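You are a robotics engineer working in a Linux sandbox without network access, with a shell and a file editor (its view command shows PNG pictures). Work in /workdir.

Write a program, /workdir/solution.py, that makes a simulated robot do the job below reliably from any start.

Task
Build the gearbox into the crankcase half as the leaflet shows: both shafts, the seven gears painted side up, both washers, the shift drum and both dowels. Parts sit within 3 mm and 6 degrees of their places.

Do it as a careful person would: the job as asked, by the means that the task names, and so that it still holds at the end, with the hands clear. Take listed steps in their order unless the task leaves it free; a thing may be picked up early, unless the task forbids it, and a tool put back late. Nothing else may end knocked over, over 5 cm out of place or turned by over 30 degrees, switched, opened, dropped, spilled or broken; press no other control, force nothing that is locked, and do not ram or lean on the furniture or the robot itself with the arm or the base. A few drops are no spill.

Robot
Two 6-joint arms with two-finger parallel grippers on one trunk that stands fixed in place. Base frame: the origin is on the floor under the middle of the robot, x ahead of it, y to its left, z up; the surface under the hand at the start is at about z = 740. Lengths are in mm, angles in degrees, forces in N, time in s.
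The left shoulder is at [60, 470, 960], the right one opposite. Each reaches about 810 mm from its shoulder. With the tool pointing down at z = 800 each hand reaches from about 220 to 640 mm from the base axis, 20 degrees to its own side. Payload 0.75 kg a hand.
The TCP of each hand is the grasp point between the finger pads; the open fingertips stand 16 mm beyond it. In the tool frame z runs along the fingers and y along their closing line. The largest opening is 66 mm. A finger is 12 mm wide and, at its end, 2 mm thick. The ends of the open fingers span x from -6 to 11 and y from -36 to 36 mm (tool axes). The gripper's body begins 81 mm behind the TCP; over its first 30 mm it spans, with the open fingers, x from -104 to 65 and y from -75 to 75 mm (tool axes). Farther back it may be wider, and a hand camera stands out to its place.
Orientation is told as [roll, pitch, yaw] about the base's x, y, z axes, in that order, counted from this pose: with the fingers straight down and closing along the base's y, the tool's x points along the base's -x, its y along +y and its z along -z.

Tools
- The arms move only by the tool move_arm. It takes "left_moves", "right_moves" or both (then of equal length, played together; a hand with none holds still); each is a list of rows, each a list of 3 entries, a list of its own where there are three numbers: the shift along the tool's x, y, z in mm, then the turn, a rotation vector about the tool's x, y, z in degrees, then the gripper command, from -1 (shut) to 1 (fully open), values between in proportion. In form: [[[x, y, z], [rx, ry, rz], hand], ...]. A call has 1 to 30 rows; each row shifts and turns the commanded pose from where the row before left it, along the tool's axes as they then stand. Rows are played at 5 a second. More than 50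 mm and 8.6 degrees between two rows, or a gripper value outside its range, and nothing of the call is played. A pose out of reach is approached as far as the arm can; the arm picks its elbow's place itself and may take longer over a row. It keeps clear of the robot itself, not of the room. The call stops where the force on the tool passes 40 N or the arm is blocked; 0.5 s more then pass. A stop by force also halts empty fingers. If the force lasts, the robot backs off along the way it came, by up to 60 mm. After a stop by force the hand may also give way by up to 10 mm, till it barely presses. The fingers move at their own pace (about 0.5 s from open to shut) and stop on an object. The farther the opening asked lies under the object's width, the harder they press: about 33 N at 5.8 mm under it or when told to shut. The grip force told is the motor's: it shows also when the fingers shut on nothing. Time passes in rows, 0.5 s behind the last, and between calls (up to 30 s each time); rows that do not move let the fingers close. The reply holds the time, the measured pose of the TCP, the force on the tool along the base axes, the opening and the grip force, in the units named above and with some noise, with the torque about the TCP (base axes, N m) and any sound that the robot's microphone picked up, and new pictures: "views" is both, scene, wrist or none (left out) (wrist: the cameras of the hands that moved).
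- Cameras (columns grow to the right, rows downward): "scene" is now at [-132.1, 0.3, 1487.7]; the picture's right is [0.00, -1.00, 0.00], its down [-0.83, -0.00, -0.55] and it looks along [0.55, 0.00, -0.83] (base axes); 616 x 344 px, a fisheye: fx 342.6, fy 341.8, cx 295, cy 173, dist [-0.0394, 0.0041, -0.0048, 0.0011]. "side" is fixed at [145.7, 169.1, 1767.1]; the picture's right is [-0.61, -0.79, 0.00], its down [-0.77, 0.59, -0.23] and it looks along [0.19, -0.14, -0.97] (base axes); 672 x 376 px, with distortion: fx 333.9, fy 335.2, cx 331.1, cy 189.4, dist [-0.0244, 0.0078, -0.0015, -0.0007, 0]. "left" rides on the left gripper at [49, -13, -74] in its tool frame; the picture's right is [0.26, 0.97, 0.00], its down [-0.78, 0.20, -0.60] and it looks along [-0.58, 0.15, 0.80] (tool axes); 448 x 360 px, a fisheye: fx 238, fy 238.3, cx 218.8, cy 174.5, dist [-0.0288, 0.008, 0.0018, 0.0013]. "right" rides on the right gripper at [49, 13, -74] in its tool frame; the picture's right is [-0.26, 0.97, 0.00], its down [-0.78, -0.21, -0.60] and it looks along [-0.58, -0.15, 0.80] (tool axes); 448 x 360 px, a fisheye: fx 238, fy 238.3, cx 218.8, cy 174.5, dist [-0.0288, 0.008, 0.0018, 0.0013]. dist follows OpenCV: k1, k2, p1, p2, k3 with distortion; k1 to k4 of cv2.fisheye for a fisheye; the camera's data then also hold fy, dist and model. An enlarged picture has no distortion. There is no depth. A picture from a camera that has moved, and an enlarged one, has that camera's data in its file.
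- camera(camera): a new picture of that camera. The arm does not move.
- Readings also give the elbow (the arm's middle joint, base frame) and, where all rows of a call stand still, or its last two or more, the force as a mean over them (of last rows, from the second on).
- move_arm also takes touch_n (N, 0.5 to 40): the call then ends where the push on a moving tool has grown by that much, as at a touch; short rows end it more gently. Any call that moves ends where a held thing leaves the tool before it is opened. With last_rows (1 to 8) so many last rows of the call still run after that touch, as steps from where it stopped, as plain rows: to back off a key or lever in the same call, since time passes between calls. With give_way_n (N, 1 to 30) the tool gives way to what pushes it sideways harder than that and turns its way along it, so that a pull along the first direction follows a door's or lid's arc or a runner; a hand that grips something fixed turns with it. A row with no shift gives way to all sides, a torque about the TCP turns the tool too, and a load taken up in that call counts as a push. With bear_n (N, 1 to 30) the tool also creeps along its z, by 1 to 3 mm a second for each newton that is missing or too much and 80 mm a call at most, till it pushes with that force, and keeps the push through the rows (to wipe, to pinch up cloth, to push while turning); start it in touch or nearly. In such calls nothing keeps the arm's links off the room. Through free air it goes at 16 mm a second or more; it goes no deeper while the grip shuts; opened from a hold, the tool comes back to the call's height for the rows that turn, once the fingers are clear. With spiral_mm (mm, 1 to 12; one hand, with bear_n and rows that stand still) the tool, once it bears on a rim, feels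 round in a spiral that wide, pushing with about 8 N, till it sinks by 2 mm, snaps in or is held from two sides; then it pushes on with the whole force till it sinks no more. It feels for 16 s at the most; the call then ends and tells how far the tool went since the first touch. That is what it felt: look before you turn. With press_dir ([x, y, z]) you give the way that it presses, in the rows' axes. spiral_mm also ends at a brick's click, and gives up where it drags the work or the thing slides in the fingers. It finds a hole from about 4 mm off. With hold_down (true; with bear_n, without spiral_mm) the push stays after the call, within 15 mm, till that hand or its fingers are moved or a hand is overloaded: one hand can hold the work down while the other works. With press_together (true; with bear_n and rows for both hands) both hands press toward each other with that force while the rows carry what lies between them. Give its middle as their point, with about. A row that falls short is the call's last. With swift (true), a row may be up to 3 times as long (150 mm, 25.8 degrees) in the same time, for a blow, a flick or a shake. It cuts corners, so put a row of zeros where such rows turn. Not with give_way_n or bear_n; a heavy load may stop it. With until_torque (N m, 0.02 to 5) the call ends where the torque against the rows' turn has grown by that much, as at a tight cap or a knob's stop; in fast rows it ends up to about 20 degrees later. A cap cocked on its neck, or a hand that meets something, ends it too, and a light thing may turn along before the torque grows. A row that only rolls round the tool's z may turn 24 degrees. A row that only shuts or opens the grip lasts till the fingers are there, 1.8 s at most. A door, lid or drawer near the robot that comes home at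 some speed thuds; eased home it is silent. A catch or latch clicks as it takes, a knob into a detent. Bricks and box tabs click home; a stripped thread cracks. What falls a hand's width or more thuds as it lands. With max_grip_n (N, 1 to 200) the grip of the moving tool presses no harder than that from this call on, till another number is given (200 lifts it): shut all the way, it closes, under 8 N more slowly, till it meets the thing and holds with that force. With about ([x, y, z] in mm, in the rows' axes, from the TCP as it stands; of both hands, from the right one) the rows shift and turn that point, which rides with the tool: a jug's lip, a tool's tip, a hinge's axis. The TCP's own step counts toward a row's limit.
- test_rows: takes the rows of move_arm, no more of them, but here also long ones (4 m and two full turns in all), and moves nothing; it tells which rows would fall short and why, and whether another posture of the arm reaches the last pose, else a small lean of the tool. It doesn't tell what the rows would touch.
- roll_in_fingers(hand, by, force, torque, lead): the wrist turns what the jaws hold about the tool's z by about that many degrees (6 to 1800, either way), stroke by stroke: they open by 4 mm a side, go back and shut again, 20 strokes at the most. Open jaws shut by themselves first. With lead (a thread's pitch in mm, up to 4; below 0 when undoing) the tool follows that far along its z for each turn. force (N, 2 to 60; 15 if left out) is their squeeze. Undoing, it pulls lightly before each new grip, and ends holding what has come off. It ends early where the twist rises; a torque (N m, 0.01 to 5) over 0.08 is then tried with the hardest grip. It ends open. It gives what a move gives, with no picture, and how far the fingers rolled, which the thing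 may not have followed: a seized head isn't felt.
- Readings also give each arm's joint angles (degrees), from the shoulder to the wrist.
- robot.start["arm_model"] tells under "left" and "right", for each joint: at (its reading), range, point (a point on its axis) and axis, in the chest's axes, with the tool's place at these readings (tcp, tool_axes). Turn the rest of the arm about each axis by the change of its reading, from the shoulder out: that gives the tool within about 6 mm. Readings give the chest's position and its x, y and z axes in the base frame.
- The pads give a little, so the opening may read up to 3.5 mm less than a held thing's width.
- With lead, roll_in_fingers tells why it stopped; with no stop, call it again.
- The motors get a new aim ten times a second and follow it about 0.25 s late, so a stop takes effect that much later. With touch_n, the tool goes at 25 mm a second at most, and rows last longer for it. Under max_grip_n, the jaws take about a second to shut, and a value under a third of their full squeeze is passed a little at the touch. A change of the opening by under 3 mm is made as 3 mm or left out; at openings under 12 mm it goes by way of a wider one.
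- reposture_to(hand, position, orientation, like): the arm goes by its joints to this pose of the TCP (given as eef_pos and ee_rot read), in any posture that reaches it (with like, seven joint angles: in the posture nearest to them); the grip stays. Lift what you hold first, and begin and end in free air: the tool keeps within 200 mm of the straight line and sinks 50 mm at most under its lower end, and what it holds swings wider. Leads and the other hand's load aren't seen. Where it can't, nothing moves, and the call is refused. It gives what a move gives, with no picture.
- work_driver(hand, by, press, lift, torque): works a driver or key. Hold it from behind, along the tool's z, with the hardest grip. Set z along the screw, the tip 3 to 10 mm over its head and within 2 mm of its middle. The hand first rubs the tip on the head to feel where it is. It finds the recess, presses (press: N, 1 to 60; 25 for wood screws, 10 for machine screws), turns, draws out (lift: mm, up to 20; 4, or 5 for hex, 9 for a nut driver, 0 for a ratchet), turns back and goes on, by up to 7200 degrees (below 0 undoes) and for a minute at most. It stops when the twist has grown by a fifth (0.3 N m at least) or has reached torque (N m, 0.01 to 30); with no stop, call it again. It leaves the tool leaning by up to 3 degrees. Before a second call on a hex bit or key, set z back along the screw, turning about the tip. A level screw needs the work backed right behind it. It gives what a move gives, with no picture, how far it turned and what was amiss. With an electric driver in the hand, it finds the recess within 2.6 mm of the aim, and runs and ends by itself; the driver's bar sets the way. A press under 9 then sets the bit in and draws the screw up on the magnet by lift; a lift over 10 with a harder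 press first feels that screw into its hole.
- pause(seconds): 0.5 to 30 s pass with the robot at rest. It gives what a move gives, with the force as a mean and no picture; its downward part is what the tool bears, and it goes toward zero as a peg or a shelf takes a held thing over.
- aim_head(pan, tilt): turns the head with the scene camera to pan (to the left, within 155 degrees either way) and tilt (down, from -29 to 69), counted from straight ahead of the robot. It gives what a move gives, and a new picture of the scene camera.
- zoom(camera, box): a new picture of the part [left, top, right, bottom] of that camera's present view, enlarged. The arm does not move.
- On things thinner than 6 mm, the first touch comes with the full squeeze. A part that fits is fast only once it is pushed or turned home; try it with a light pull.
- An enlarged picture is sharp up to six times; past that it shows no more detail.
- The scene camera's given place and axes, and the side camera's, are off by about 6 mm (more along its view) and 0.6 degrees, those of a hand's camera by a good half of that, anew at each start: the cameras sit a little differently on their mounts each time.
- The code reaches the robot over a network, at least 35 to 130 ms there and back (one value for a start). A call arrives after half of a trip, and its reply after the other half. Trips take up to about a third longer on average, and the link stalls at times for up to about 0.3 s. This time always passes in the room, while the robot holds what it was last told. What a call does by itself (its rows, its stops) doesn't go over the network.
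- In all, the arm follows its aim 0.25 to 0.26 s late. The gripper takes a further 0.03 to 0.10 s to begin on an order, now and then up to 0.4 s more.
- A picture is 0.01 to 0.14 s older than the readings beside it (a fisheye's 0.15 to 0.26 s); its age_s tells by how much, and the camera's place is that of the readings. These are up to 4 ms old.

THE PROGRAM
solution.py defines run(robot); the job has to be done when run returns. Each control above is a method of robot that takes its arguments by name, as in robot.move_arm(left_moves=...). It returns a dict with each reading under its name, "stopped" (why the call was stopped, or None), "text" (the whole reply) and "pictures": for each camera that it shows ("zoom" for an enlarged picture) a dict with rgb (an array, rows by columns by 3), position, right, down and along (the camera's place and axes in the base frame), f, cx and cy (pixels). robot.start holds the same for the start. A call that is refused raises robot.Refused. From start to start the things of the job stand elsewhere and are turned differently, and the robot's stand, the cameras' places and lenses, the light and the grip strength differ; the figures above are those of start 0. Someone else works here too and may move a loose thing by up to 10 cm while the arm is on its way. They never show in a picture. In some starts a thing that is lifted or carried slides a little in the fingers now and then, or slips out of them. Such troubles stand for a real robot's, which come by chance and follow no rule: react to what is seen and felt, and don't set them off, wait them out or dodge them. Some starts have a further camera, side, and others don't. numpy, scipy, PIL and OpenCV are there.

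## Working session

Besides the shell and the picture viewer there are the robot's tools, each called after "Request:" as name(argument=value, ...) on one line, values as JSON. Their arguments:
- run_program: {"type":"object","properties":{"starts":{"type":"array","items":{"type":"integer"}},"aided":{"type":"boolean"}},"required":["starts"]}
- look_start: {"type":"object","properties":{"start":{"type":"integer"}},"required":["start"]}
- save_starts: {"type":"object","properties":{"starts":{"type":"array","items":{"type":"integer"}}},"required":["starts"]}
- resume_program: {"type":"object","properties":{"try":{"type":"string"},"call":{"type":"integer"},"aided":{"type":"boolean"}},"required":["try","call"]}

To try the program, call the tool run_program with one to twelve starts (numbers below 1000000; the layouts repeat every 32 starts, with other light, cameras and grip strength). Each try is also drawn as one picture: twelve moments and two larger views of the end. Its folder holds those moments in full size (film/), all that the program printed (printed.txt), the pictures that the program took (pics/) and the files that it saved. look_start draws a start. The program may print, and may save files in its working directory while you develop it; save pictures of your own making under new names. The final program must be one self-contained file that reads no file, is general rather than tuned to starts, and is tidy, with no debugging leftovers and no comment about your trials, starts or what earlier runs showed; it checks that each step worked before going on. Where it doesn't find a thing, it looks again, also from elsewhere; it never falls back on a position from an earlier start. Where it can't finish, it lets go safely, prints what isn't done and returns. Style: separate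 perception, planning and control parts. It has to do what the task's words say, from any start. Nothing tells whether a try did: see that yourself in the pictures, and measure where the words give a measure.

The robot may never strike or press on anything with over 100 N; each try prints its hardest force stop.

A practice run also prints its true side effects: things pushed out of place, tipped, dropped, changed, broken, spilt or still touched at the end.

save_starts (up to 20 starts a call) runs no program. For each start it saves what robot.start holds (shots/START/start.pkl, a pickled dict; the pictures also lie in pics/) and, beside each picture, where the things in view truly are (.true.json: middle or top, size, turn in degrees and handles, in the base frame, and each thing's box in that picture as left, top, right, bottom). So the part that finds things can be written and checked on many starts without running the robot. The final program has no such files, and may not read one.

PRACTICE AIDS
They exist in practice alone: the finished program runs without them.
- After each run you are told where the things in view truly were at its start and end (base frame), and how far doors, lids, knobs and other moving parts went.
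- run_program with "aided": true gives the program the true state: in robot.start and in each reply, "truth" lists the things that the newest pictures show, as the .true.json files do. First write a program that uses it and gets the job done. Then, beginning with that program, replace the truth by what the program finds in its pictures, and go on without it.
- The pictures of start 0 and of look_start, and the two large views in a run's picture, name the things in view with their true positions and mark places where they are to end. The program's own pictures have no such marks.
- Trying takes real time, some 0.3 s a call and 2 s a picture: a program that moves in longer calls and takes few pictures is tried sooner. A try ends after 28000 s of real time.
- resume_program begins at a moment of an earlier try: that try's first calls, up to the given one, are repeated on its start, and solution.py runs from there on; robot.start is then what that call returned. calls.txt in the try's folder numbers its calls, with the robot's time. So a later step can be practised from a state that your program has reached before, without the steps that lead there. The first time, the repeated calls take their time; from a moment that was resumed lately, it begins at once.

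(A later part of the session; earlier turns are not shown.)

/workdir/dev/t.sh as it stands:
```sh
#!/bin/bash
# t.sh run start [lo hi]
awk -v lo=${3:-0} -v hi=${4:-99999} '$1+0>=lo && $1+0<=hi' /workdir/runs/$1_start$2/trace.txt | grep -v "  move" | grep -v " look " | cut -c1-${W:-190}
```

```bash
cd /workdir && cat src/22_parts.py src/34_finder.py
```

```text
@dataclass(frozen=True)
class Colour:
    """A range of hues (degrees), of saturations (per cent) and of brightness (0 to 255)."""
    hue: tuple = (0, 360)
    saturation: tuple = (0, 100)
    brightness: tuple = (0, 1000)

    def shows(self, hsv):
        hue, saturation, brightness = np.moveaxis(hsv, -1, 0)
        return (((hue - self.hue[0]) % 360 <= self.hue[1] - self.hue[0])
                & (saturation * 100 >= self.saturation[0]) & (saturation * 100 <= self.saturation[1])
                & (brightness >= self.brightness[0]) & (brightness <= self.brightness[1]))


WHITE = Colour(saturation=(0, 18), brightness=(160, 1000))
STEEL = (Colour(saturation=(0, 10)), Colour((-20, 70), (0, 33)))
DARK_STEEL = (Colour(saturation=(0, 12), brightness=(0, 135)), Colour((-20, 70), (0, 33), (0, 135)))
STEEL_WEIGHT = 7.0e-5  # N a cubic mm


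@dataclass(frozen=True)
class Grip:
    """A place to pinch a part: the height on it, its width there, and how bad the place is.

    For a thin rim, the fingertips are first set down on what lies at the height `ledge`.
    gaps are the openings to try on the way there, on each side. With one finger in the bore,
    the part's axis lies at `offset` along the closing line."""
    height: float
    width: float
    cost: float = 0.0
    ledge: float = None
    gaps: tuple = (7, 3.5)
    offset: float = 0.0

    @property
    def fits_in(self):
        """Whether a part that is held like this can be put in its place."""
        return not (self.ledge or self.offset)


class Shape:
    """A turned part. In its own frame z runs along the axis, up from the end that goes in first.

    profile: (z, outer radius) pairs. rings: (z, radius, contrast outwards, side) of the circles
    that show on it, where side is 1 or -1 if only the half towards or away from the eye is sharp.
    flanks: (z from, z to, radius, contrast) of the stretches whose outline shows.
    marks: (z, radius) of circles on it that have one of its colours.
    details: (pixels a mm, rings), the finer rings that show in their stead from that scale on.
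    texture: edges, such as those of teeth, that tell what it is but not just where it is.
    band: (z, radius, colour) of a painted ring that tells one end from the other.
    aspects: (elevation, shape) pairs; the part looks like that shape to an eye under that elevation."""

    def __init__(self, profile, bore, rings, flanks, grips, marks, colours, details=(np.inf, ()), texture=None,
                 band=None, aspects=()):
        self.texture, self.band, self.aspects = texture, band, aspects
        self.heights, self.radii = np.array(profile, float).T
        self.detail_scale, self.details = details
        self.bore, self.rings, self.flanks, self.grips, self.colours = bore, rings, flanks, grips, colours
        self.marks = np.vstack([circle(12) * radius + UP * z for z, radius in marks])
        self.length, self.radius = self.heights[-1], self.radii.max()
        self.middle = UP * self.length / 2
        self.slender = bool(self.length > 2 * self.radius)
        self.skin = self.surface(1.0)
        self.hull = self.surface(4.0)
        radii = np.interp(np.arange(0.25, self.length, 0.5), self.heights, self.radii)
        self.weight = np.pi * (radii**2 - bore**2).sum() * 0.5 * STEEL_WEIGHT

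    def surface(self, spacing):
        outline = [(0, 0), *zip(self.heights, self.radii), (self.length, 0)]
        points = []
        for a, b in zip(outline, outline[1:]):
            for z, radius in np.linspace(a, b, int(math.dist(a, b) / spacing) + 2):
                points.append(circle(int(2 * np.pi * radius / spacing) + 1) * radius + UP * z)
        return np.vstack(points)

    def contains(self, points, margin):
        z, radius = points[..., 2], np.hypot(points[..., 0], points[..., 1])
        return ((z > -margin) & (z < self.length + margin) & (radius > self.bore - margin)
                & (radius < np.interp(z, self.heights, self.radii) + margin))

    def hides(self, points, eye, margin):
        """Which points this part keeps from the eye; all in the part's own frame."""
        rays, size = unit(eye - points), math.hypot(self.radius, self.length / 2) + 2
        nearest = ((self.middle - points) * rays).sum(1)
        close = norm(points + rays * nearest[:, None] - self.middle, axis=1) < size
        steps = nearest[close, None] + np.arange(-size, size, 0.8)
        inside = self.contains(points[close, None] + rays[close, None] * steps[..., None], margin)
        close[close] = (inside & (steps > 0.5)).any(1)
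        return close

    def aspect(self, eye):
        """The part as it looks from this place in its own frame."""
        elevation = 90 - angle_between(eye - self.middle, UP)
        return next((shape for limit, shape in self.aspects if elevation < limit), self)

    def edges(self, eye, scale=0.0):
        """The edges that show from this place in the part's own frame."""
        if self.aspect(eye) is not self:
            return self.aspect(eye).edges(eye, scale)
        towards, distance = unit(eye * [1, 1, 0] + [1e-9, 0, 0]), max(math.hypot(*eye[:2]), 1e-6)
        pieces = []
        for z, radius, contrast, side in self.rings if scale < self.detail_scale else self.details:
            ring = Edges.ring((0, 0, z), radius, contrast, int(24 + 1.5 * radius))
            facing = unit((eye - ring.points) * [1, 1, 0])
            pieces.append(ring[side * (ring.across * facing).sum(1) > -0.1])
        for low, high, radius, contrast in self.flanks:
            if distance > 1.5 * radius:
                for sign in (1, -1):
                    out = about_z(sign * math.acos(radius / distance) / RAD) @ towards
                    pieces.append(Edges.line(out * radius + UP * low, out * radius + UP * high, out,
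                                             contrast, int((high - low) / 2) + 2))
        return self.showing(Edges.join(pieces), eye)

    def showing(self, edges, eye):
        end_on = np.abs((edges.tangents * unit(eye - edges.points)).sum(1)) > 0.93
        return edges[~end_on & ~self.hides(edges.points, eye, -0.35)]

    def features(self, eye, scale=0.0):
        """The edges and the texture that show from this place."""
        edges, texture = self.edges(eye, scale), self.aspect(eye).texture
        if texture:
            facing = np.abs((texture.across * unit(eye - texture.points)).sum(1)) < 0.75
            edges = Edges.join([edges, self.showing(texture[facing], eye)])
        return edges

    def marks_seen(self, eye):
        return self.marks[~self.hides(self.marks, eye, -0.35)]

    def band_seen(self, eye):
        points = circle(24) * self.band[1] + UP * self.band[0]
        return points[~self.hides(points, eye, -0.35)]

    def end_for_end(self, pose):
        return pose @ Pose(UP * self.length, about_y(180))

    def halo(self, eye):
        """Points a little outside the outline that the part has from this place."""
        edges = self.edges(eye)
        points = edges.points + edges.across * 2.5
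        if self.texture and not self.slender:
            points = circle(24) * (self.radius + 2.5) + self.middle
        return points[~self.hides(points + unit(points - eye) * 200, eye, 1.0)]


def gear(diameter, paint, colour):
    """paint is the hub's red, green and blue; the white gear's hub has no painted ring round it."""
    tips, paint = diameter / 2, np.array(paint, float)
    profile = [(0, tips), (11.9, tips), (12, 11.6), (14.5, 11.6), (15, 11.1)]
    hub = [(14.5, 11.6, ANY_CONTRAST, -1), (12, 11.6, ANY_CONTRAST, 1)]
    if colour is WHITE:
        rings = [(15, 8.78, BRIGHTER, 1), (15, 11.6, -BRIGHTER, 0), (12, 8.78, BRIGHTER, -1)]
        details = [*hub, (15, 11.1, ANY_CONTRAST, 1), (15, 9.3, ANY_CONTRAST, -1), (14.5, 8.78, BRIGHTER, 1)]
    else:
        tinge = unit(paint - paint.mean())
        rings = [(14.7, 8.9, (unit(paint), tinge), 1), (12, 14.6, -tinge, 0), (12, 8.78, (unit(paint), tinge), -1)]
        details = rings + hub + [(12, tips - 3.4, ANY_CONTRAST, 0)] * (tips > 20.7)
    grips = [Grip(8, diameter), Grip(12, diameter, 2.0)] + [Grip(13, 23.2, 3.0, 12, (3,))] * (tips > 16)
    out = circle(int(diameter))
    rows = [(0, tips - 1.5, out), (11.9, tips - 1.5, out), (6, tips, np.tile(UP, (len(out), 1)))]
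    teeth = Edges.join([Edges(out * radius + UP * z, tangents, np.cross(UP, out), ANY_CONTRAST)
                        for z, radius, tangents in rows])
    back = Shape(profile, 8.78, [(0, 8.78, ANY_CONTRAST, 0), (14.5, 8.78, ANY_CONTRAST, -1)], [], grips,
                 [(0, 9.8), (0, tips - 3.7), (6, tips)], STEEL, texture=teeth)
    faces = [(0, tips - 1, ANY_CONTRAST, 0), (11.9, tips - 1, ANY_CONTRAST, 0), (14.7, 11.4, ANY_CONTRAST, 0)]
    edge_on = Shape(profile, 8.78, faces, [(1, 11, tips - 0.4, ANY_CONTRAST), (12, 15, 11.6, ANY_CONTRAST)], grips,
                    [(3, tips), (9, tips)], STEEL, texture=teeth, band=(13.5, 11.6, colour))
    return Shape(profile, 8.78, rings, [], grips, [(15, 10.2)], (colour,), (5.0, details), teeth,
                 aspects=[(-13, back), (13, edge_on)])


def washer():
    """From afar its bore looks a little wider than it is. Where it mirrors the light, it looks white."""
    def outline(outer, inner, top, brass):
        brass = np.array(brass)
        return [(0.2, outer, -brass, 1), (top, outer, -brass, -1), (top, inner, brass, 1), (0.2, inner, brass, -1)]

    rings = outline(13.65, 9.15, 1.9, [(0.57, 0.42, -0.71), (0.25, 0.22, 0.12)])
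    details = outline(13.72, 8.95, 1.8, [(0.46, 0.31, -0.83), (0.36, 0.3, 0.05)])
    grips = [Grip(1, 27.3, ledge=0), *(Grip(1, 6.0, 5.0, 0, (5,), offset) for offset in (10.7, -10.7))]
    colours = (Colour((36, 70), (8, 70)), Colour(saturation=(0, 25), brightness=(160, 1000)))
    return Shape([(0, 13.7), (2, 13.7)], 9.0, rings, [], grips, [(2, 11.4)], colours, (5.0, details))


def dowel():
    """From the side it shows as a bar with lengthwise shading."""
    profile, flanks = [(0, 4.5), (0.5, 4.95), (19.5, 4.95), (20, 4.5)], [(1, 19, 4.95, ANY_CONTRAST)]
    grips = [Grip(17, 9.9), Grip(20.5, 9.9, 2.0)]
    shading = Edges.join([Edges.line(out * 4.95, out * 4.95 + UP * 20, np.cross(UP, out), ANY_CONTRAST, 5)
                          for out in circle(16)])
    side = Shape(profile, 3.95, [(0.2, 4.8, ANY_CONTRAST, 0), (19.8, 4.8, ANY_CONTRAST, 0)], flanks, grips,
                 [(16, 4.95), (10, 4.95), (4, 4.95)], STEEL, texture=shading)
    rings = [(20, 3.95, BRIGHTER, 0), (20, 4.95, BLUER_OR_DARKER, 0), (0.5, 4.95, ANY_CONTRAST, 1)]
    details = [(20, 3.95, ANY_CONTRAST, 0), (20, 4.45, ANY_CONTRAST, 0), (19.45, 4.95, ANY_CONTRAST, 1),
               (0.55, 4.95, ANY_CONTRAST, 1)]
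    return Shape(profile, 3.95, rings, flanks, grips, [(20, 4.2)], STEEL, (5.0, details), aspects=[(27, side)])


def shaft(profile, rings, flanks, grips, marks, band):
    """From the side, the whole length of it has to be of steel, and its painted band has to show."""
    heights = np.arange(4, profile[-1][0], 9)
    whole = list(zip(heights, np.interp(heights, *np.transpose(profile))))
    side = Shape(profile, 0, [(z, radius, ANY_CONTRAST, 1) for z, radius, *_ in rings], flanks, grips, whole, STEEL,
                 band=band)
    return Shape(profile, 0, rings, flanks, grips, marks, STEEL, aspects=[(25, side)])


def drum():
    """From the side its two unequal spigots count double, for they tell one end from the other."""
    profile = [(0, 5), (1, 6), (13.9, 6), (14, 16.5), (15, 17.5), (73, 17.5), (74, 16.5), (74.1, 9), (90, 9), (91, 8)]
    rings = [(91, 8.3, ANY_CONTRAST, 0), (73.5, 17.2, ANY_CONTRAST, 0), (14.5, 17.3, ANY_CONTRAST, 1)]
    details = [(91, 7.95, ANY_CONTRAST, 0), (90, 8.95, ANY_CONTRAST, 0), (74, 16.45, ANY_CONTRAST, 0),
               (73, 17.45, ANY_CONTRAST, 0), (74.1, 9, ANY_CONTRAST, 1), (15, 17.45, BLUER_OR_BRIGHTER, 1)]
    flanks = [(16, 72, 17.45, BLUER_OR_BRIGHTER), (76, 89, 8.95, ANY_CONTRAST), (1, 13, 6, BLUER_OR_BRIGHTER)]
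    grips = [Grip(57, 35), Grip(44, 35, 0.2), Grip(82, 18, 4.0)]
    marks = [(20, 17.5), (36, 17.5), (52, 17.5), (68, 17.5), (74.1, 13), (84, 9), (91, 5)]
    ends = [(z, radius, ANY_CONTRAST, 1) for z, radius in [(0.5, 5.6), (14.5, 17.2), (73.5, 17.2), (90.5, 8.6)]]
    side = Shape(profile, 0, ends, flanks + flanks[1:], grips, marks + [(6, 6), (79, 9)], DARK_STEEL)
    return Shape(profile, 0, rings, flanks, grips, marks, DARK_STEEL, (2.8, details), aspects=[(25, side)])


BLUER_OR_BRIGHTER = unit(np.array([(-0.6, 0.1, 0.9), (1, 1, 1)]))
BLUER_OR_DARKER = unit(np.array([(-0.9, -0.2, 0.6), (-1, -0.9, -0.7)]))
GEARS = {"red": gear(56, (190, 40, 30), Colour((-15, 13), (38, 100))),
         "yellow": gear(49, (215, 185, 30), Colour((41, 70), (48, 100))),
         "green": gear(42, (35, 135, 50), Colour((95, 160), (28, 100))),
         "blue": gear(36, (45, 100, 205), Colour((205, 235), (44, 100), (110, 1000))),
         "white": gear(27, (200, 200, 200), WHITE),
         "orange": gear(34, (215, 115, 30), Colour((14, 40), (50, 100), (120, 1000))),
         "purple": gear(41, (120, 55, 160), Colour((255, 315), (25, 100)))}
MAIN_SHAFT = shaft(
    [(0, 6), (1.5, 7.5), (15.9, 7.5), (16, 12), (30, 12), (30.1, 10.3), (33, 10.3), (33.1, 8.5),
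     (87, 8.5), (89, 7.5), (116.5, 7.5), (118, 6)],
    [(118, 5.95, ANY_CONTRAST, 1), (116.4, 7.55, ANY_CONTRAST, 0), (112, 7.6, BRIGHTER, 1),
     (100, 7.65, -BRIGHTER, 1), (1.5, 7.5, ANY_CONTRAST, 1)],
    [(36, 85, 8.45, ANY_CONTRAST), (91, 116, 7.6, ANY_CONTRAST), (2, 15, 7.5, ANY_CONTRAST)],
    [Grip(47, 17), Grip(62, 17, 0.2), Grip(78, 17, 0.4)],
    [(118, 3), (106, 7.5), (94, 7.5)], (106, 7.6, Colour(saturation=(0, 20), brightness=(130, 1000))))
COUNTERSHAFT = shaft(
    [(0, 6), (1.5, 7.5), (15.9, 7.5), (16, 12.5), (18, 12.5), (18.1, 8.5), (87, 8.5), (89, 7.5),
     (100.5, 7.5), (102, 6)],
    [(102, 5.95, ANY_CONTRAST, 1), (100.4, 7.55, ANY_CONTRAST, -1), (99.5, 7.6, -BRIGHTER, 1),
     (92, 7.65, BRIGHTER, 1), (18, 12.3, ANY_CONTRAST, 0), (1.5, 7.5, ANY_CONTRAST, 1)],
    [(21, 85, 8.45, ANY_CONTRAST), (91, 99, 7.6, ANY_CONTRAST), (2, 15, 7.5, ANY_CONTRAST)],
    [Grip(45, 17), Grip(60, 17, 0.2), Grip(76, 17, 0.4)],
    [(102, 3), (96, 7.5), (18, 10.5)], (96, 7.6, Colour(brightness=(0, 62))))
WASHER = washer()
DOWEL = dowel()
DRUM = drum()


@dataclass
class Seat:
    """Where a part rests. On its way down it meets the seat with its origin at the height `mouth`.

    Gears and washers go over the part `carrier`."""
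    pose: Pose
    mouth: float
    carrier: object = None

    @property
    def depth(self):
        return self.mouth - self.pose.p[2]

    def holds(self, pose):
        return norm(pose.p - self.pose.p) < 3 and angle_between(pose.axis, self.pose.axis) < 5


class Part:
    """A part of the gearbox, where it belongs and where it was last seen."""

    def __init__(self, name, shape, place, height, mouth, carrier=None):
        self.name, self.shape = name, shape
        self.seat = Seat(Pose((*place, height)), mouth, carrier)
< truncated lines 274-354 >
... at this opening, and on its fingertips as they close (tool frame)."""
    finger = np.vstack([FINGER_POINTS + [0, width / 2, 0],
                        *(FINGER[0].points[::2] + [0, y, 0] for y in np.arange(closing_to / 2, width / 2, 2.5))])
    return np.vstack([finger, finger * [1, -1, 1], HOUSING_POINTS])


@dataclass
class Fingers:
    """The fingers, as something that stands in the camera's way."""
    tool: Pose
    width: float

    def hides(self, points, eye):
        hidden = np.zeros(len(points), bool)
        for sign in (1, -1):
            local, seen_from = (self.tool.local(p) * [1, sign, 1] - [0, self.width / 2, 0] for p in (points, eye))
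            for block in FINGER:
                hidden |= block.hides(local, seen_from, 0.0)
        return hidden


@dataclass(eq=False)
class Sighting:
    """A pose in which a view seems to show a part. The merit runs from 0 to 1."""
    pose: Pose
    merit: float


def leanings(tilts, step=30):
    """Turns of a part whose axis leans by each of these angles, in directions all round."""
    return [about_z(way) @ about_y(tilt) for tilt in tilts for way in range(0, 360 if tilt % 180 else 1, step)]


UPRIGHT = leanings([0])


def resting_turns(shape, tumbled):
    """Groups of the turns in which a part is looked for. One that may have tumbled can lie any way."""
    if shape is DOWEL:
        return [UPRIGHT] + [leanings([90], 15)[:12]] * tumbled
    if shape.slender:
        usual = [UPRIGHT, leanings([90], 15), leanings([18], 40)]
        if not tumbled:
            return usual if shape is DRUM else []
        return usual + [leanings([40, 60, 75], 20), leanings([105, 120], 20)]
    slight = [UPRIGHT, leanings([17, 30], 40)]
    if not tumbled:
        return slight if shape is WASHER else [UPRIGHT]
    turned_over = [leanings([180]), leanings([90, 110, 130], 24), leanings([150, 165], 40)]
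    return slight + [leanings([50, 70], 24)] + turned_over * (shape is not WASHER)


def lowered(relief, shape, R, places):
    """Where a part with this turn comes to rest when its middle is lowered over these places.

    Also tells whether it would stay so: one that leans must be propped up beyond its middle."""
    hull = (shape.hull - shape.middle) @ R.T
    hull = hull[np.argsort(hull[:, 2])]
    underside = hull[np.unique(np.round(hull[:, :2] / 5) @ [1, 1000], return_index=True)[1]]
    points = places[:, None] * [1, 1, 0] + underside
    heights = (relief.height(points, -2) - underside[:, 2]).max(1)
    steady = np.ones(len(places), bool)
    if 0.3 < abs(R[2, 2]) < 0.99:
        beyond = underside[:, :2] @ underside[0, :2] < 0
        steady = (relief.height(points[:, beyond], 3) - underside[beyond, 2]).max(1) > heights - 2.5
    return places * [1, 1, 0] + UP * heights[:, None] - R @ shape.middle, steady


def settled(relief, shape, pose):
    """A part that is on its side takes the tilt at which its middle is lowest. Others stay as they are."""
    if not lies(shape, pose):
        return pose
    level, middle = unit(np.cross(UP, pose.axis)), pose.apply(shape.middle)
    turns = [turn(level * tilt) @ pose.R for tilt in np.arange(-10, 10.1, 0.5)]
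    poses = [Pose(lowered(relief, shape, R, middle[None])[0][0], R) for R in turns]
    return min(poses, key=lambda pose: pose.apply(shape.middle)[2])


def wariness(pose):
    """How much it speaks against a part that its colour goes on round it; the crankcase is of steel too."""
    return 0.3 if pose.p[2] > BOARD_Z + 15 else 0.7


def sweep(view, relief, shape, R, places, spacing):
    """The part's origins, with this turn, over places near one another, and how well the view shows each."""
    origins, steady = lowered(relief, shape, R, places)
    origins = origins[steady]
    if len(origins) == 0:
        return origins, np.zeros(0)
    middle = Pose(np.median(origins, 0), R)
    eye = middle.local(view.pose.p)
    side = shape.aspect(eye)

    def share(points):
        pixels = view.project(origins[:, None] + points @ R.T)
        return sample(view.tint(side.colours), pixels).sum(1) / max(len(points), 1)

    scores = share(side.marks_seen(eye))
    origins, scores = origins[scores > 0.4], scores[scores > 0.4]
    edges = shape.features(eye) if len(origins) else []
    if len(edges) < 3:
        return origins[:0], scores[:0]
    edges = edges[::max(1, len(edges) // 45)]
    normal = view.normals(edges.placed(middle))[1]
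    blur = int(np.clip(round(view.scale(middle.p) * spacing * 0.5), 1, 5))
    agreement = view.agreement(view.project(origins[:, None] + edges.points @ R.T), normal, edges.contrast, blur)
    return origins, (scores - wariness(middle) * share(shape.halo(eye))) * all_round(agreement, normal)


def all_round(values, normal):
    """The mean of these values of edge points, made less if the edges that face some way fall behind."""
    weights = np.maximum(normal @ circle(6)[:, :2].T, 0) ** 4
    weights = weights[:, weights.sum(0) > 1]
    return 0.65 * values.mean(-1) + 0.35 * (values @ (weights / weights.sum(0))).min(-1, initial=1)


def candidates(view, relief, shape, turns, places, spacing):
    """The few poses in which the view most likely shows the part, resting over one of these places."""
    side = shape.aspect(turns[0][2] * 1000)
    height = (side.marks @ turns[0][2]).mean() - (shape.hull @ turns[0][2]).min()
    spots = places * [1, 1, 0] + UP * (relief.height(places, -2) + height)[:, None]
    spots = spots[view.framed(spots)]
    if len(spots) == 0:
        return []
    window = int(2.4 * norm(side.marks[:, :2], axis=1).max() * view.scale(spots.mean(0))) + 1
    filled = sample(cv2.blur(view.tint(side.colours), (window, window)), view.project(spots))
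    spots = spots[filled > (0.15 if shape.bore else 0.45)]
    spots = spots[view.sees(spots + UP * shape.length / 5)]
    cell_of = np.floor(spots[:, :2] / 50) @ [1, 1000]
    scores, poses = [], []
    for cell in np.unique(cell_of):
        for R in turns:
            origins, score = sweep(view, relief, shape, R, spots[cell_of == cell], spacing)
            for k in distinct_best(score, origins, 6, 2):
                scores.append(score[k])
                poses.append(Pose(origins[k], R))
    ends = np.array([[*pose.p, *pose.along(max(shape.length, 20))] for pose in poses])
    chosen = distinct_best(scores, ends, 7, 3) + distinct_best(scores, ends, max(20, shape.length * 0.8), 3)
    return [poses[k] for k in dict.fromkeys(chosen)]


def sharpened(view, relief, shape, pose):
    """The best pose near this one, for a part that lies or leans."""
    places = pose.apply(shape.middle) + grid(range(-5, 6), range(-5, 6), [0])
    level, best = unit(np.cross(UP, pose.axis)), (0, pose)
    if shape.slender and abs(pose.axis[2]) < 0.2:
        changes = grid([-6, -3, 0, 3, 6], [0])
    else:
        changes = grid(np.array([-8, 0, 8]) / norm(pose.axis[:2]) ** 0.5, [-5, 0, 5])
    for yaw, tilt in changes:
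        R = about_z(yaw) @ turn(level * tilt) @ pose.R
        origins, scores = sweep(view, relief, shape, R, places, 1)
        if scores.max(initial=0) > best[0]:
            best = (scores.max(), Pose(origins[scores.argmax()], R))
    return best[1]


def fit_resting(view, relief, shape, pose):
    """Fits the part to the view, keeping it on what it rests on."""
    lean = 0.3 if abs(pose.axis[2]) > 0.999 else 1.5 if shape.length > 50 else 6
    if lean > 1 and shape is not WASHER:
        pose = settled(relief, shape, sharpened(view, relief, shape, settled(relief, shape, pose)))
    lift, lean = (0.2, 0.3) if lies(shape, pose) else (1, lean)
    for reaches in ((5, 4, 3), (2, 1.5, 1.5)):
        prior = part_prior(pose, pose.apply(shape.middle), np.eye(3), (5, 5, lift), (lean, lean, 6))
        fit = fit_part([view], shape, pose, prior, reaches)
        middle = fit.pose.apply(shape.middle)
        sink = lowered(relief, shape, fit.pose.R, middle[None])[0][0, 2] - fit.pose.p[2]
        pose = fit.pose.shifted((middle - view.pose.p) * np.clip(sink, -4, 4) / (middle - view.pose.p)[2])
    fit.pose = pose
    return fit


def likeness(view, shape, pose):
    """From 0 to 1, how much of the part's edges and colour the view shows in this pose."""
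    def share(points, colours, unseen=0.0):
        points = pose.apply(points)
        tints = sample(view.tint(colours), view.project(points[view.sees(points)]))
        return (tints.sum() + unseen) / (len(tints) + 0.1)

    eye = pose.local(view.pose.p)
    side, whole = shape.aspect(eye), shape.features(eye, view.scale(pose.p)).placed(pose)
    edges = whole[view.sees(whole.points)]
    if len(edges) < 3:
        return 0.0
    pixels, normal = view.normals(edges)
    coarseness = max(1, view.scale(pose.p) / 2.5)
    near = pixels + normal * (np.array([-0.7, 0, 0.7]) * coarseness)[:, None, None]
    agreement = view.agreement(near, normal, edges.contrast, min(2, round(coarseness))).max(0)
    shown = all_round(np.clip((agreement - 0.1) / 0.25, 0, 1), normal) * len(edges)
    colour = share(side.marks_seen(eye), side.colours, 0.04) - wariness(pose) * share(shape.halo(eye), side.colours)
    painted = share(side.band_seen(eye), side.band[2:], 0.05) if side.band else 1.0
    return (shown / (0.3 * len(edges) + 0.7 * len(whole) + 10) * np.clip(colour / 0.7, 0, 1)
            * min(1, 0.4 + painted))


def merit(view, shape, fit):
    """From 0 to 1, how sure it is that the view shows the part as it was fitted."""
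    return math.sqrt(fit.share * likeness(view, shape, fit.pose))


def handicap(shape, pose):
    """What is taken off the merit of a pose in which a part seldom comes to rest, or is easily seen amiss.

    The bearings look like a gear's back or like dowels, and the white gear's back looks like its front."""
    height, upness = pose.apply(shape.hull)[:, 2].min() - MAT_Z, pose.axis[2]
    doubt = 0.03 * (abs(upness) < 0.999) + height / 1000
    if not shape.slender and abs(upness) < 0.55:
        doubt += height / 250
    if not shape.slender and upness < -0.2:
        on_bearing = norm(pose.p[:2] - [MAIN_BEARING, COUNTER_BEARING, DRUM_BEARING], axis=1).min() < 7
        doubt += 0.2 if shape is GEARS["white"] or on_bearing else 0.05
    if shape is DOWEL and norm(pose.apply(shape.middle)[:2] - BIG_BEARING) < 30:
        doubt += 0.2
    return doubt


def sightings(view, relief, shape, turns, places, spacing):
    """Where the view seems to show a part with one of these turns, resting over one of these places."""
    poses = candidates(view, relief, shape, turns, places, spacing)
    poses += [shape.end_for_end(pose) for pose in poses[:2] if abs(pose.axis[2]) < 0.1 and shape is not DOWEL]
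    fits = [fit_resting(view, relief, shape, pose) for pose in poses]
    return [Sighting(fit.pose, merit(view, shape, fit) - handicap(shape, fit.pose)) for fit in fits
            if lowered(relief, shape, fit.pose.R, fit.pose.apply(shape.middle)[None])[1][0]]


def free_holes(relief, shape):
    return [hole for hole in RACK_HOLES.get(shape, []) if relief.height(hole.pose.p, 6) <= RACK_Z + 0.1]


def open_seats(parts, shape):
    """The seats in the crankcase that a part of this shape may have fallen into, and the shafts it may be on."""
    seats = {}
    for part in parts:
        carrier = part.seat.carrier
        if not part.fitted and (carrier.fitted and shape.bore > 8 if carrier else part.shape is shape):
            seats.setdefault(carrier or part, part.seat)
    return list(seats.values())


def ground_for(shape, parts):
    """What a part of this shape can rest on. A washer fits under the body of a drum that stands on the mat."""
    def overhangs(part):
        return part.shape is DRUM and part.pose is not None and part.pose.p[2] < MAT_Z + 3 and part.pose.axis[2] > 0.99

    return RESTING_GROUND.with_parts([part for part in parts if not (shape is WASHER and overhangs(part))])


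def search(views, parts, shape, wanted, tumbled):
    """Sightings of parts of this shape in views that are all from one place, the best first.

    The known parts are left out. wanted(places) tells which places to try. Most parts are
    looked for upright only, unless they may have tumbled."""
    spacing = 1.0 if shape is DOWEL else 3.0 if shape.length > 50 else 2.0
    relief, eye = ground_for(shape, parts), views[0].pose.p
    places = grid(np.arange(*MAT[:2], spacing), np.arange(*MAT[2:], spacing), [0])
    places = places[wanted(places) & (relief.height(places, 2) == RESTING_GROUND.height(places, 2))]
    found = []
    for view in views:
        def shown(seats):
            return [seat for seat in seats if wanted(seat.pose.p) and view.framed(seat.pose.apply(shape.middle))]

        for hole in shown(free_holes(relief, shape)):
            found.append(Sighting(hole.pose, merit(view, shape, measure_resting([view], shape, hole.pose, 3))))
        for seat in shown(open_seats(parts, shape) * tumbled):
            fit = measure_seated([view], shape, seat)
            if shape is not WASHER or fit.pose.p[2] < seat.pose.p[2] + 4:
                found.append(Sighting(fit.pose, merit(view, shape, fit) + 0.1 * bool(seat.carrier)))
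        for turns in resting_turns(shape, tumbled):
            found += sightings(view, relief, shape, turns, places, spacing)
        view.forget()
    best = []
    for sighting in sorted(found, key=lambda sighting: -sighting.merit):
        ray = sighting.pose.apply(shape.middle) - eye
        if all(norm(np.cross(ray, unit(other.pose.apply(shape.middle) - eye))) > shape.radius * 1.3 for other in best):
            trace("    sighting", round(sighting.merit, 2), sighting.pose.p, sighting.pose.axis) if sighting.merit > 0.3 else None
            best.append(sighting)
    return best


def least_merit(shape):
    """What a sighting of this shape needs to be believed."""
    return {WASHER: 0.58, DOWEL: 0.48, DRUM: 0.42, MAIN_SHAFT: 0.45, GEARS["white"]: 0.66}.get(shape, 0.55)


def find_leaflet(view):
    """The middle of the leaflet's foot, with x across the foot and away from the robot."""
    left, right = np.array([(0, LEAFLET_WIDTH / 2, 3), (0, -LEAFLET_WIDTH / 2, 3)])
    sides = [Edges.line(end, end + LEAFLET_SLOPE * 0.7, unit(end), -BRIGHTER, 12) for end in (left, right)]
    edges = Edges.join([Edges.line(left, right, -unit(LEAFLET_SLOPE), -BRIGHTER, 30), *sides])
    places = grid(np.arange(70, 330, 5), np.arange(-200, 200, 5), [MAT_Z])
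    best = (-1, None)
    for yaw in range(-24, 25, 2):
        turned = edges.placed(Pose(R=about_z(yaw)))
        normal = view.normals(turned.placed(Pose(places.mean(0))))[1]
        scores = view.agreement(view.project(places[:, None] + turned.points), normal, edges.contrast, 1).mean(1)
        if scores.max() > best[0]:
            best = (scores.max(), Pose(places[scores.argmax()], about_z(yaw)))

    def outline(_, pose):
        placed = edges.placed(pose)
        return placed[view.sees(placed.points)]

    return align([view], outline, best[1], stiffness(10, 10, 0.01, 0.001, 0.001, 3), (2, 1.5))
```

```bash
cd /workdir && grep -n "washer" runs/029_start228/trace.txt | cut -c1-220 | head -80; cat runs/029_start228/printed.txt | tail -20
```

```text
29:  14 found main shaft's washer [-143.93  -76.57  740.05] [ 0. -0.  1.]
30:  14 found countershaft's washer [-156.72 -276.21  740.05] [ 0. -0.  1.]
496: 471 plan main shaft's washer right 0.0 1.4 lean 0 7 1 0.0 
499: 474 measure main shaft's washer 86 86 71 86 0.9 [-156.63 -275.29  740.4 ] [ 0. -0.  1.] moved [0.09 0.91 0.35]
512: 487 held main shaft's washer 73 82 shift [-0.66  0.01 -0.36] turn [-0.02 -0.02 -0.  ] w 26.0
521: 496 TROUBLE main shaft's washer it left the fingers
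524: 499 inspected main shaft's washer [  0.    0.  846.1] 0.1 [  0.62   0.02 847.4 ] [ 0. -0.  1.]
544: 523 inspected main shaft's washer [ 196.12 -156.17  750.29] 0.1 [ 202.99 -147.22  751.22] [0.64 0.44 0.63]
589: 571 TROUBLE main shaft's washer it is nowhere to be seen
592: 574 inspected main shaft's washer [  0.    0.  846.1] 0.1 [ -0.1   -0.02 845.66] [-0.  0.  1.]
612: 599 inspected main shaft's washer [ 195.06 -146.42  750.31] 0.43 [ 197.97 -158.23  752.33] [0.86 0.1  0.5 ]
645: 632 inspected main shaft's washer [-30.11  37.97 793.6 ] 0.31 [-25.81  53.5  796.15] [0.7  0.31 0.64]
666: 656 inspected main shaft's washer [158.55 165.09 751.89] 0.15 [164.44 174.5  752.77] [0.87 0.25 0.43]
667: 656 plan main shaft's washer right 0.0 1.4 lean 0 7 1 0.0 
671: 662 measure main shaft's washer 86 86 73 86 0.9 [-143.71  -75.96  740.38] [ 0. -0.  1.] moved [0.21 0.6  0.34]
684: 674 held main shaft's washer 69 86 shift [-0.28  0.04 -1.08] turn [-0.07 -0.1   0.  ] w 26.5
700: 688 seated main shaft's washer 32 35 0.38 [0.88 0.5  2.12] [0.01 0.   1.  ]
701: 688 TROUBLE countershaft's washer there is no way to take it
715: 706 inspected countershaft's washer [ 195.93 -154.44  750.3 ] 0.32 [ 198.14 -158.04  753.01] [0.92 0.1  0.39]
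718: 709 inspected countershaft's washer [ 193.   -127.57  750.28] 0.1 [ 203.19 -120.16  753.01] [ 0.86 -0.34  0.39]
758: 751 TROUBLE countershaft's washer it is nowhere to be seen
773: 772 inspected countershaft's washer [ 191.56 -114.54  750.28] 0.2 [ 191.5  -106.82  752.24] [0.86 0.09 0.51]
812: 814 inspected countershaft's washer [156.73 198.15 751.69] 0.09 [163.1  213.13 752.66] [0.89 0.11 0.44]
824: 823 TROUBLE countershaft's washer it is nowhere to be seen
main shaft's washer: it left the fingers
main shaft's washer: it is nowhere to be seen
countershaft's washer: there is no way to take it
countershaft's washer: it is nowhere to be seen
countershaft's washer: it is nowhere to be seen
Not fitted: countershaft's washer, shift drum, left dowel, right dowel
calls 825 real 1820 cpu 466 MB 568
```

```bash
cd /workdir && W=190 dev/t.sh 029 228 494 500 | head -40; sed -n 505,530p runs/029_start228/trace.txt | cut -c1-250; cat dev/pics.py; cat dev/fits.py; ls runs/029_start228 | head; cat src/32_partfit.py
```

```text
 496 TROUBLE main shaft's washer it left the fingers
 499 inspected main shaft's washer [  0.    0.  846.1] 0.1 [  0.62   0.02 847.4 ] [ 0. -0.  1.]
 499 comb [-43.     0.   785.28] 493 225
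 480     move 1 [-155.55 -274.09  756.56] miss [0.95 0.41 0.36] F [-5.6 -3.   4.4] lead [-0.07  0.03 -0.72  0.04  0.03 -0.2 ] w 41.4
 481     move 1 [-154.76 -274.09  756.06] miss [ 0.17  0.42 -2.01] F [-12.5  -7.2  17.7] lead [ 0.02  0.41 -0.54  0.33 -0.6  -0.74] w 41.2
 482     move 1 [-154.97 -274.08  756.26] miss [ 0.2  -0.01 -0.2 ] F [-3.8  0.6  3.9] lead [ 0.07 -0.64 -0.28  0.08 -0.01  0.03] w 41.2
 482 at part -0.6 [0.43 0.46 0.4 ] [-3.8  0.6  3.9]
 483 gripped 26.0 [-0.62  0.66  0.21] [-0.2 -1.   2.1]
 485     move 14 [ -0.88   0.39 922.9 ] miss [ 1.23 -0.05 -0.53] F [-11.4 -12.7  -2.9] lead [ 0.12 -0.27 -0.95 -0.01  0.18  0.32] w 26.0
 486 look right 249 264 [-0.66  0.7   0.03 -0.11 -0.22 -0.02]
 487 held main shaft's washer 73 82 shift [-0.66  0.01 -0.36] turn [-0.02 -0.02 -0.  ] w 26.0
 487 replanned 1.6 [-0.15  0.09 -0.65 -0.65  0.56  5.  ]
 488     move 1 [ -0.52   1.72 912.84] miss [ 0.6  -1.38 -1.68] F [-9.2 -9.3 -0.9] lead [-0.26 -0.36 -0.54  0.04 -0.3  -0.48] w 26.0
 489     move 1 [  1.19   1.72 910.24] miss [-0.65 -0.93 -0.41] F [2.  1.3 3.3] lead [-0.22 -0.56  0.24  0.02 -0.33 -0.24] w 26.0
 490     move 1 [  1.7    1.21 907.34] miss [-1.15 -0.42 -0.09] F [12.2 12.4  0.9] lead [-0.13 -2.58 -0.07  0.06 -0.01 -0.41] w 26.0
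 491 STOPPED stopped in row 1 (right hand): the held thing left the tool; the commanded pose is now the measured one
 493     move 1 [  0.8    0.01 903.24] miss [-0.28  0.77  1.1 ] F [-1.  -1.   5.4] lead [ 0.03 -0.1   0.13 -0.1  -0.14  0.05] w 0.0
 493 TROUBLE holding it left the fingers
 495     move 2 [ -1.05  -1.85 921.24] miss [1.64 1.56 1.8 ] F [-0.2  0.3 -4.7] lead [-0.01 -2.15 -1.98 -0.01  0.82  0.08] w 8.0
 496 TROUBLE main shaft's washer it left the fingers
 497     move 1 [-51.01 -29.66 935.58] miss [-1.51 -0.74  0.33] F [ 7.8  8.7 -0.4] lead [ 0.14 -2.31  0.14  0.22 -0.45 -0.37] w 65.9
 498 look right 262 270 [-0.52  0.35 -0.04 -0.05 -0.12 -0.03]
 499 inspected main shaft's washer [  0.    0.  846.1] 0.1 [  0.62   0.02 847.4 ] [ 0. -0.  1.]
 499 comb [-43.     0.   785.28] 493 225
 500     move 4 [-52.05 -20.18 965.72] miss [-0.05  0.45  0.13] F [-10.7 -10.9  -3.3] lead [-0.07 -0.5  -0.58  0.09  0.03  0.29] w 65.9
 501 look right 373 388 [-0.43 -0.12 -0.27  0.02 -0.1  -0.  ]
 502 comb [ 51.45   7.03 779.8 ] 162 128
 503     move 1 [  8.71  -5.34 939.11] miss [0.49 0.53 0.66] F [-9.4 -9.  -0.8] lead [-0.16 -0.34 -1.05 -0.    0.02 -0.22] w 65.9
 504 look right 321 328 [ 0.78  0.33 -0.26 -0.04  0.16  0.01]
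import sys; sys.path.insert(0,'/workdir/dev')
from off import *
ims=[];L=[]
for a in sys.argv[1:]:
    run,*calls=a.split(':'); log,_=load(run)
    for c in calls:
        im=picture(log,int(c))['rgb']; k=560/max(im.shape[:2]); ims.append(cv2.resize(im,None,fx=k,fy=k,interpolation=cv2.INTER_AREA)); L.append(run[-7:]+':'+c)
montage(ims,3,'pics.png',L)
import sys; sys.path.insert(0,'/workdir/dev')
from off import *
# usage: fits.py pattern run[:lo:hi] ...
pat=sys.argv[1]; ims=[];labs=[]
for spec in sys.argv[2:]:
    run,*rg=spec.split(':'); lo,hi=(int(rg[0]),int(rg[1])) if rg else (0,10**9)
    log,notes=load('/workdir/runs/'+run)
    for n in notes:
        if n[1]=='fit' and lo<=n[0]<=hi and re.search(pat,n[2]):
            p=picture(log,n[0]); im=p['rgb'].copy()
            s=320/max(im.shape[:2]); im=cv2.resize(im,None,fx=s,fy=s,interpolation=cv2.INTER_AREA)
            im=np.clip(im*(170/max(np.percentile(im.mean(2),97),90)),0,255).astype(np.uint8)
            for x,y in n[-1]: cv2.circle(im,(int(round((x+.5)*s-.5)),int(round((y+.5)*s-.5))),1,(255,0,255),-1)
            ims.append(im); labs.append(f'{run[9:]}:{n[0]} {n[2]}')
montage(ims[:24],6 if len(ims)>12 else 4,'fits.png',labs[:24]); print(len(ims))
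calls.txt
film
film.png
log.pkl
pics
printed.txt
solution.py
trace.txt
def visible_edges(shape, view, pose):
    edges = shape.edges(pose.local(view.pose.p), view.scale(pose.p)).placed(pose)
    return edges[view.sees(edges.points)]


def part_prior(pose, pivot, axes, shifts, tilts):
    """Information about a part's pose: spreads along and about these axes, round a pivot."""
    lever = pivot - pose.p
    carry = np.eye(6)
    carry[:3, 3:] = np.cross(np.eye(3), lever).T * RAD
    own = np.kron(np.eye(2), axes.T) @ carry
    spin = np.concatenate([np.zeros(3), pose.axis])
    return own.T @ stiffness(*shifts, *tilts) @ own + np.outer(spin, spin) * 4


def fit_part(views, shape, guess, prior, reaches=(4, 3, 2, 1.5, 1.5)):
    return align(views, lambda view, pose: visible_edges(shape, view, pose), guess, prior, reaches)


def likely_poses(view, shape, poses, spacing, count):
    """Those of these poses, which must differ little as seen from the camera, that look best."""
    places, turns = np.array([pose.p for pose in poses]), np.array([pose.R for pose in poses])
    centre = poses[norm(places - places.mean(0), axis=1).argmin()]
    edges = shape.edges(centre.local(view.pose.p), view.scale(centre.p))
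    normal = view.normals(edges.placed(centre))[1]
    points = edges.points @ turns.transpose(0, 2, 1) + places[:, None]
    blur = float(np.clip(round(view.scale(centre.p) * spacing * 0.7), 1, 9))
    seen = view.sees(centre.apply(edges.points))
    scores = (view.agreement(view.project(points), normal, edges.contrast, blur) * seen).sum(1)
    ends = np.hstack([places, places + turns[:, :, 2] * shape.length])
    return [poses[k] for k in distinct_best(scores, ends, 3 * spacing, count)]


def lies(shape, pose):
    """Whether the part is on its side."""
    return abs(pose.axis[2]) < (0.3 if shape.slender else 0.1)


def measure_resting(views, shape, guess, span):
    """The pose of a part that rests within `span` of the guess, at about its height and tilt."""
    level, on_mat = abs(guess.axis[2]) > 0.999, guess.apply(shape.hull)[:, 2].min() < MAT_Z + 2
    tilt = 0.3 if level and on_mat else 1.5 if level or shape.length > 50 else 4
    lift = 0.5 if level and on_mat else 1.0 if level or on_mat else 2.5
    if lies(shape, guess):
        tilt, lift = (0.1, 0.05) if on_mat else (0.5, 0.2)
    spacing = max(0.7, span / 16)
    shifts = np.arange(-round(span / spacing), round(span / spacing) + 1) * spacing
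    poses = [guess.shifted(shift) for shift in grid(shifts, shifts, [0])]
    fits = []
    for pose in likely_poses(views[0], shape, poses, spacing, 3):
        prior = part_prior(pose, pose.apply(shape.middle), np.eye(3), (5, 5, lift), (tilt, tilt, 5))
        fits.append(fit_part(views, shape, pose, prior))
    return max(fits, key=lambda fit: fit.share)


def measure_seated(views, shape, seat):
    """The pose of a part in or on this seat. It may have stuck on its way down."""
    fits = []
    poses = [seat.pose.raised(height) for height in np.arange(-2, seat.depth + 3)]
    for pose in [seat.pose] + likely_poses(views[0], shape, poses, 1.0, 2):
        prior = part_prior(pose, pose.p, np.eye(3), (0.7, 0.7, 2), (1, 1, 5))
        fits.append(fit_part(views, shape, pose, prior))
    return max(fits, key=lambda fit: fit.share + 0.1 * (fit is fits[0]))


def slid_poses(view, shape, tool, guess, slack, swings=(0,)):
    """The likely poses of a held part that may have slid by the slack and turned by one of the swings."""
    steps, grip = np.linspace(-1, 1, 11), Pose(tool.apply(PINCH), tool.R)
    lever = max(shape.length / 2, shape.radius)
    changes = grid(steps * slack, [0], steps * slack, steps[::2] * min(slack / lever / RAD, 6))
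    held, likely = grip.inverse() @ guess, [guess]
    for swung in swings:
        poses = [grip @ Pose(change[:3], about_y(swung + change[3])) @ held for change in changes]
        likely += likely_poses(view, shape, poses, slack / 5, 3 if swung == 0 else 1)
    return likely


def measure_held(view, shape, tool, guess, starts):
    """The pose of a part between the fingers, fitted from these starts. The nearer the guess, the likelier."""
    def worth(fit):
        moved = norm(fit.pose.apply(shape.hull) - guess.apply(shape.hull), axis=1).max()
        return fit.evidence - min(8, (moved / 2) ** 2) - angle_between(fit.pose.axis, guess.axis) / 4

    priors = [part_prior(pose, tool.apply(PINCH), tool.R, (2, 0.8, 2), (0.5, 3, 0.5)) for pose in starts]
    return max((fit_part([view], shape, pose, prior) for pose, prior in zip(starts, priors)), key=worth)
```

```bash
cd /workdir && python3 dev/pics.py 029_start228:498:499:573:574:687:688 && python3 dev/fits.py "washer" 029_start228:495:690
```

```text
9
```

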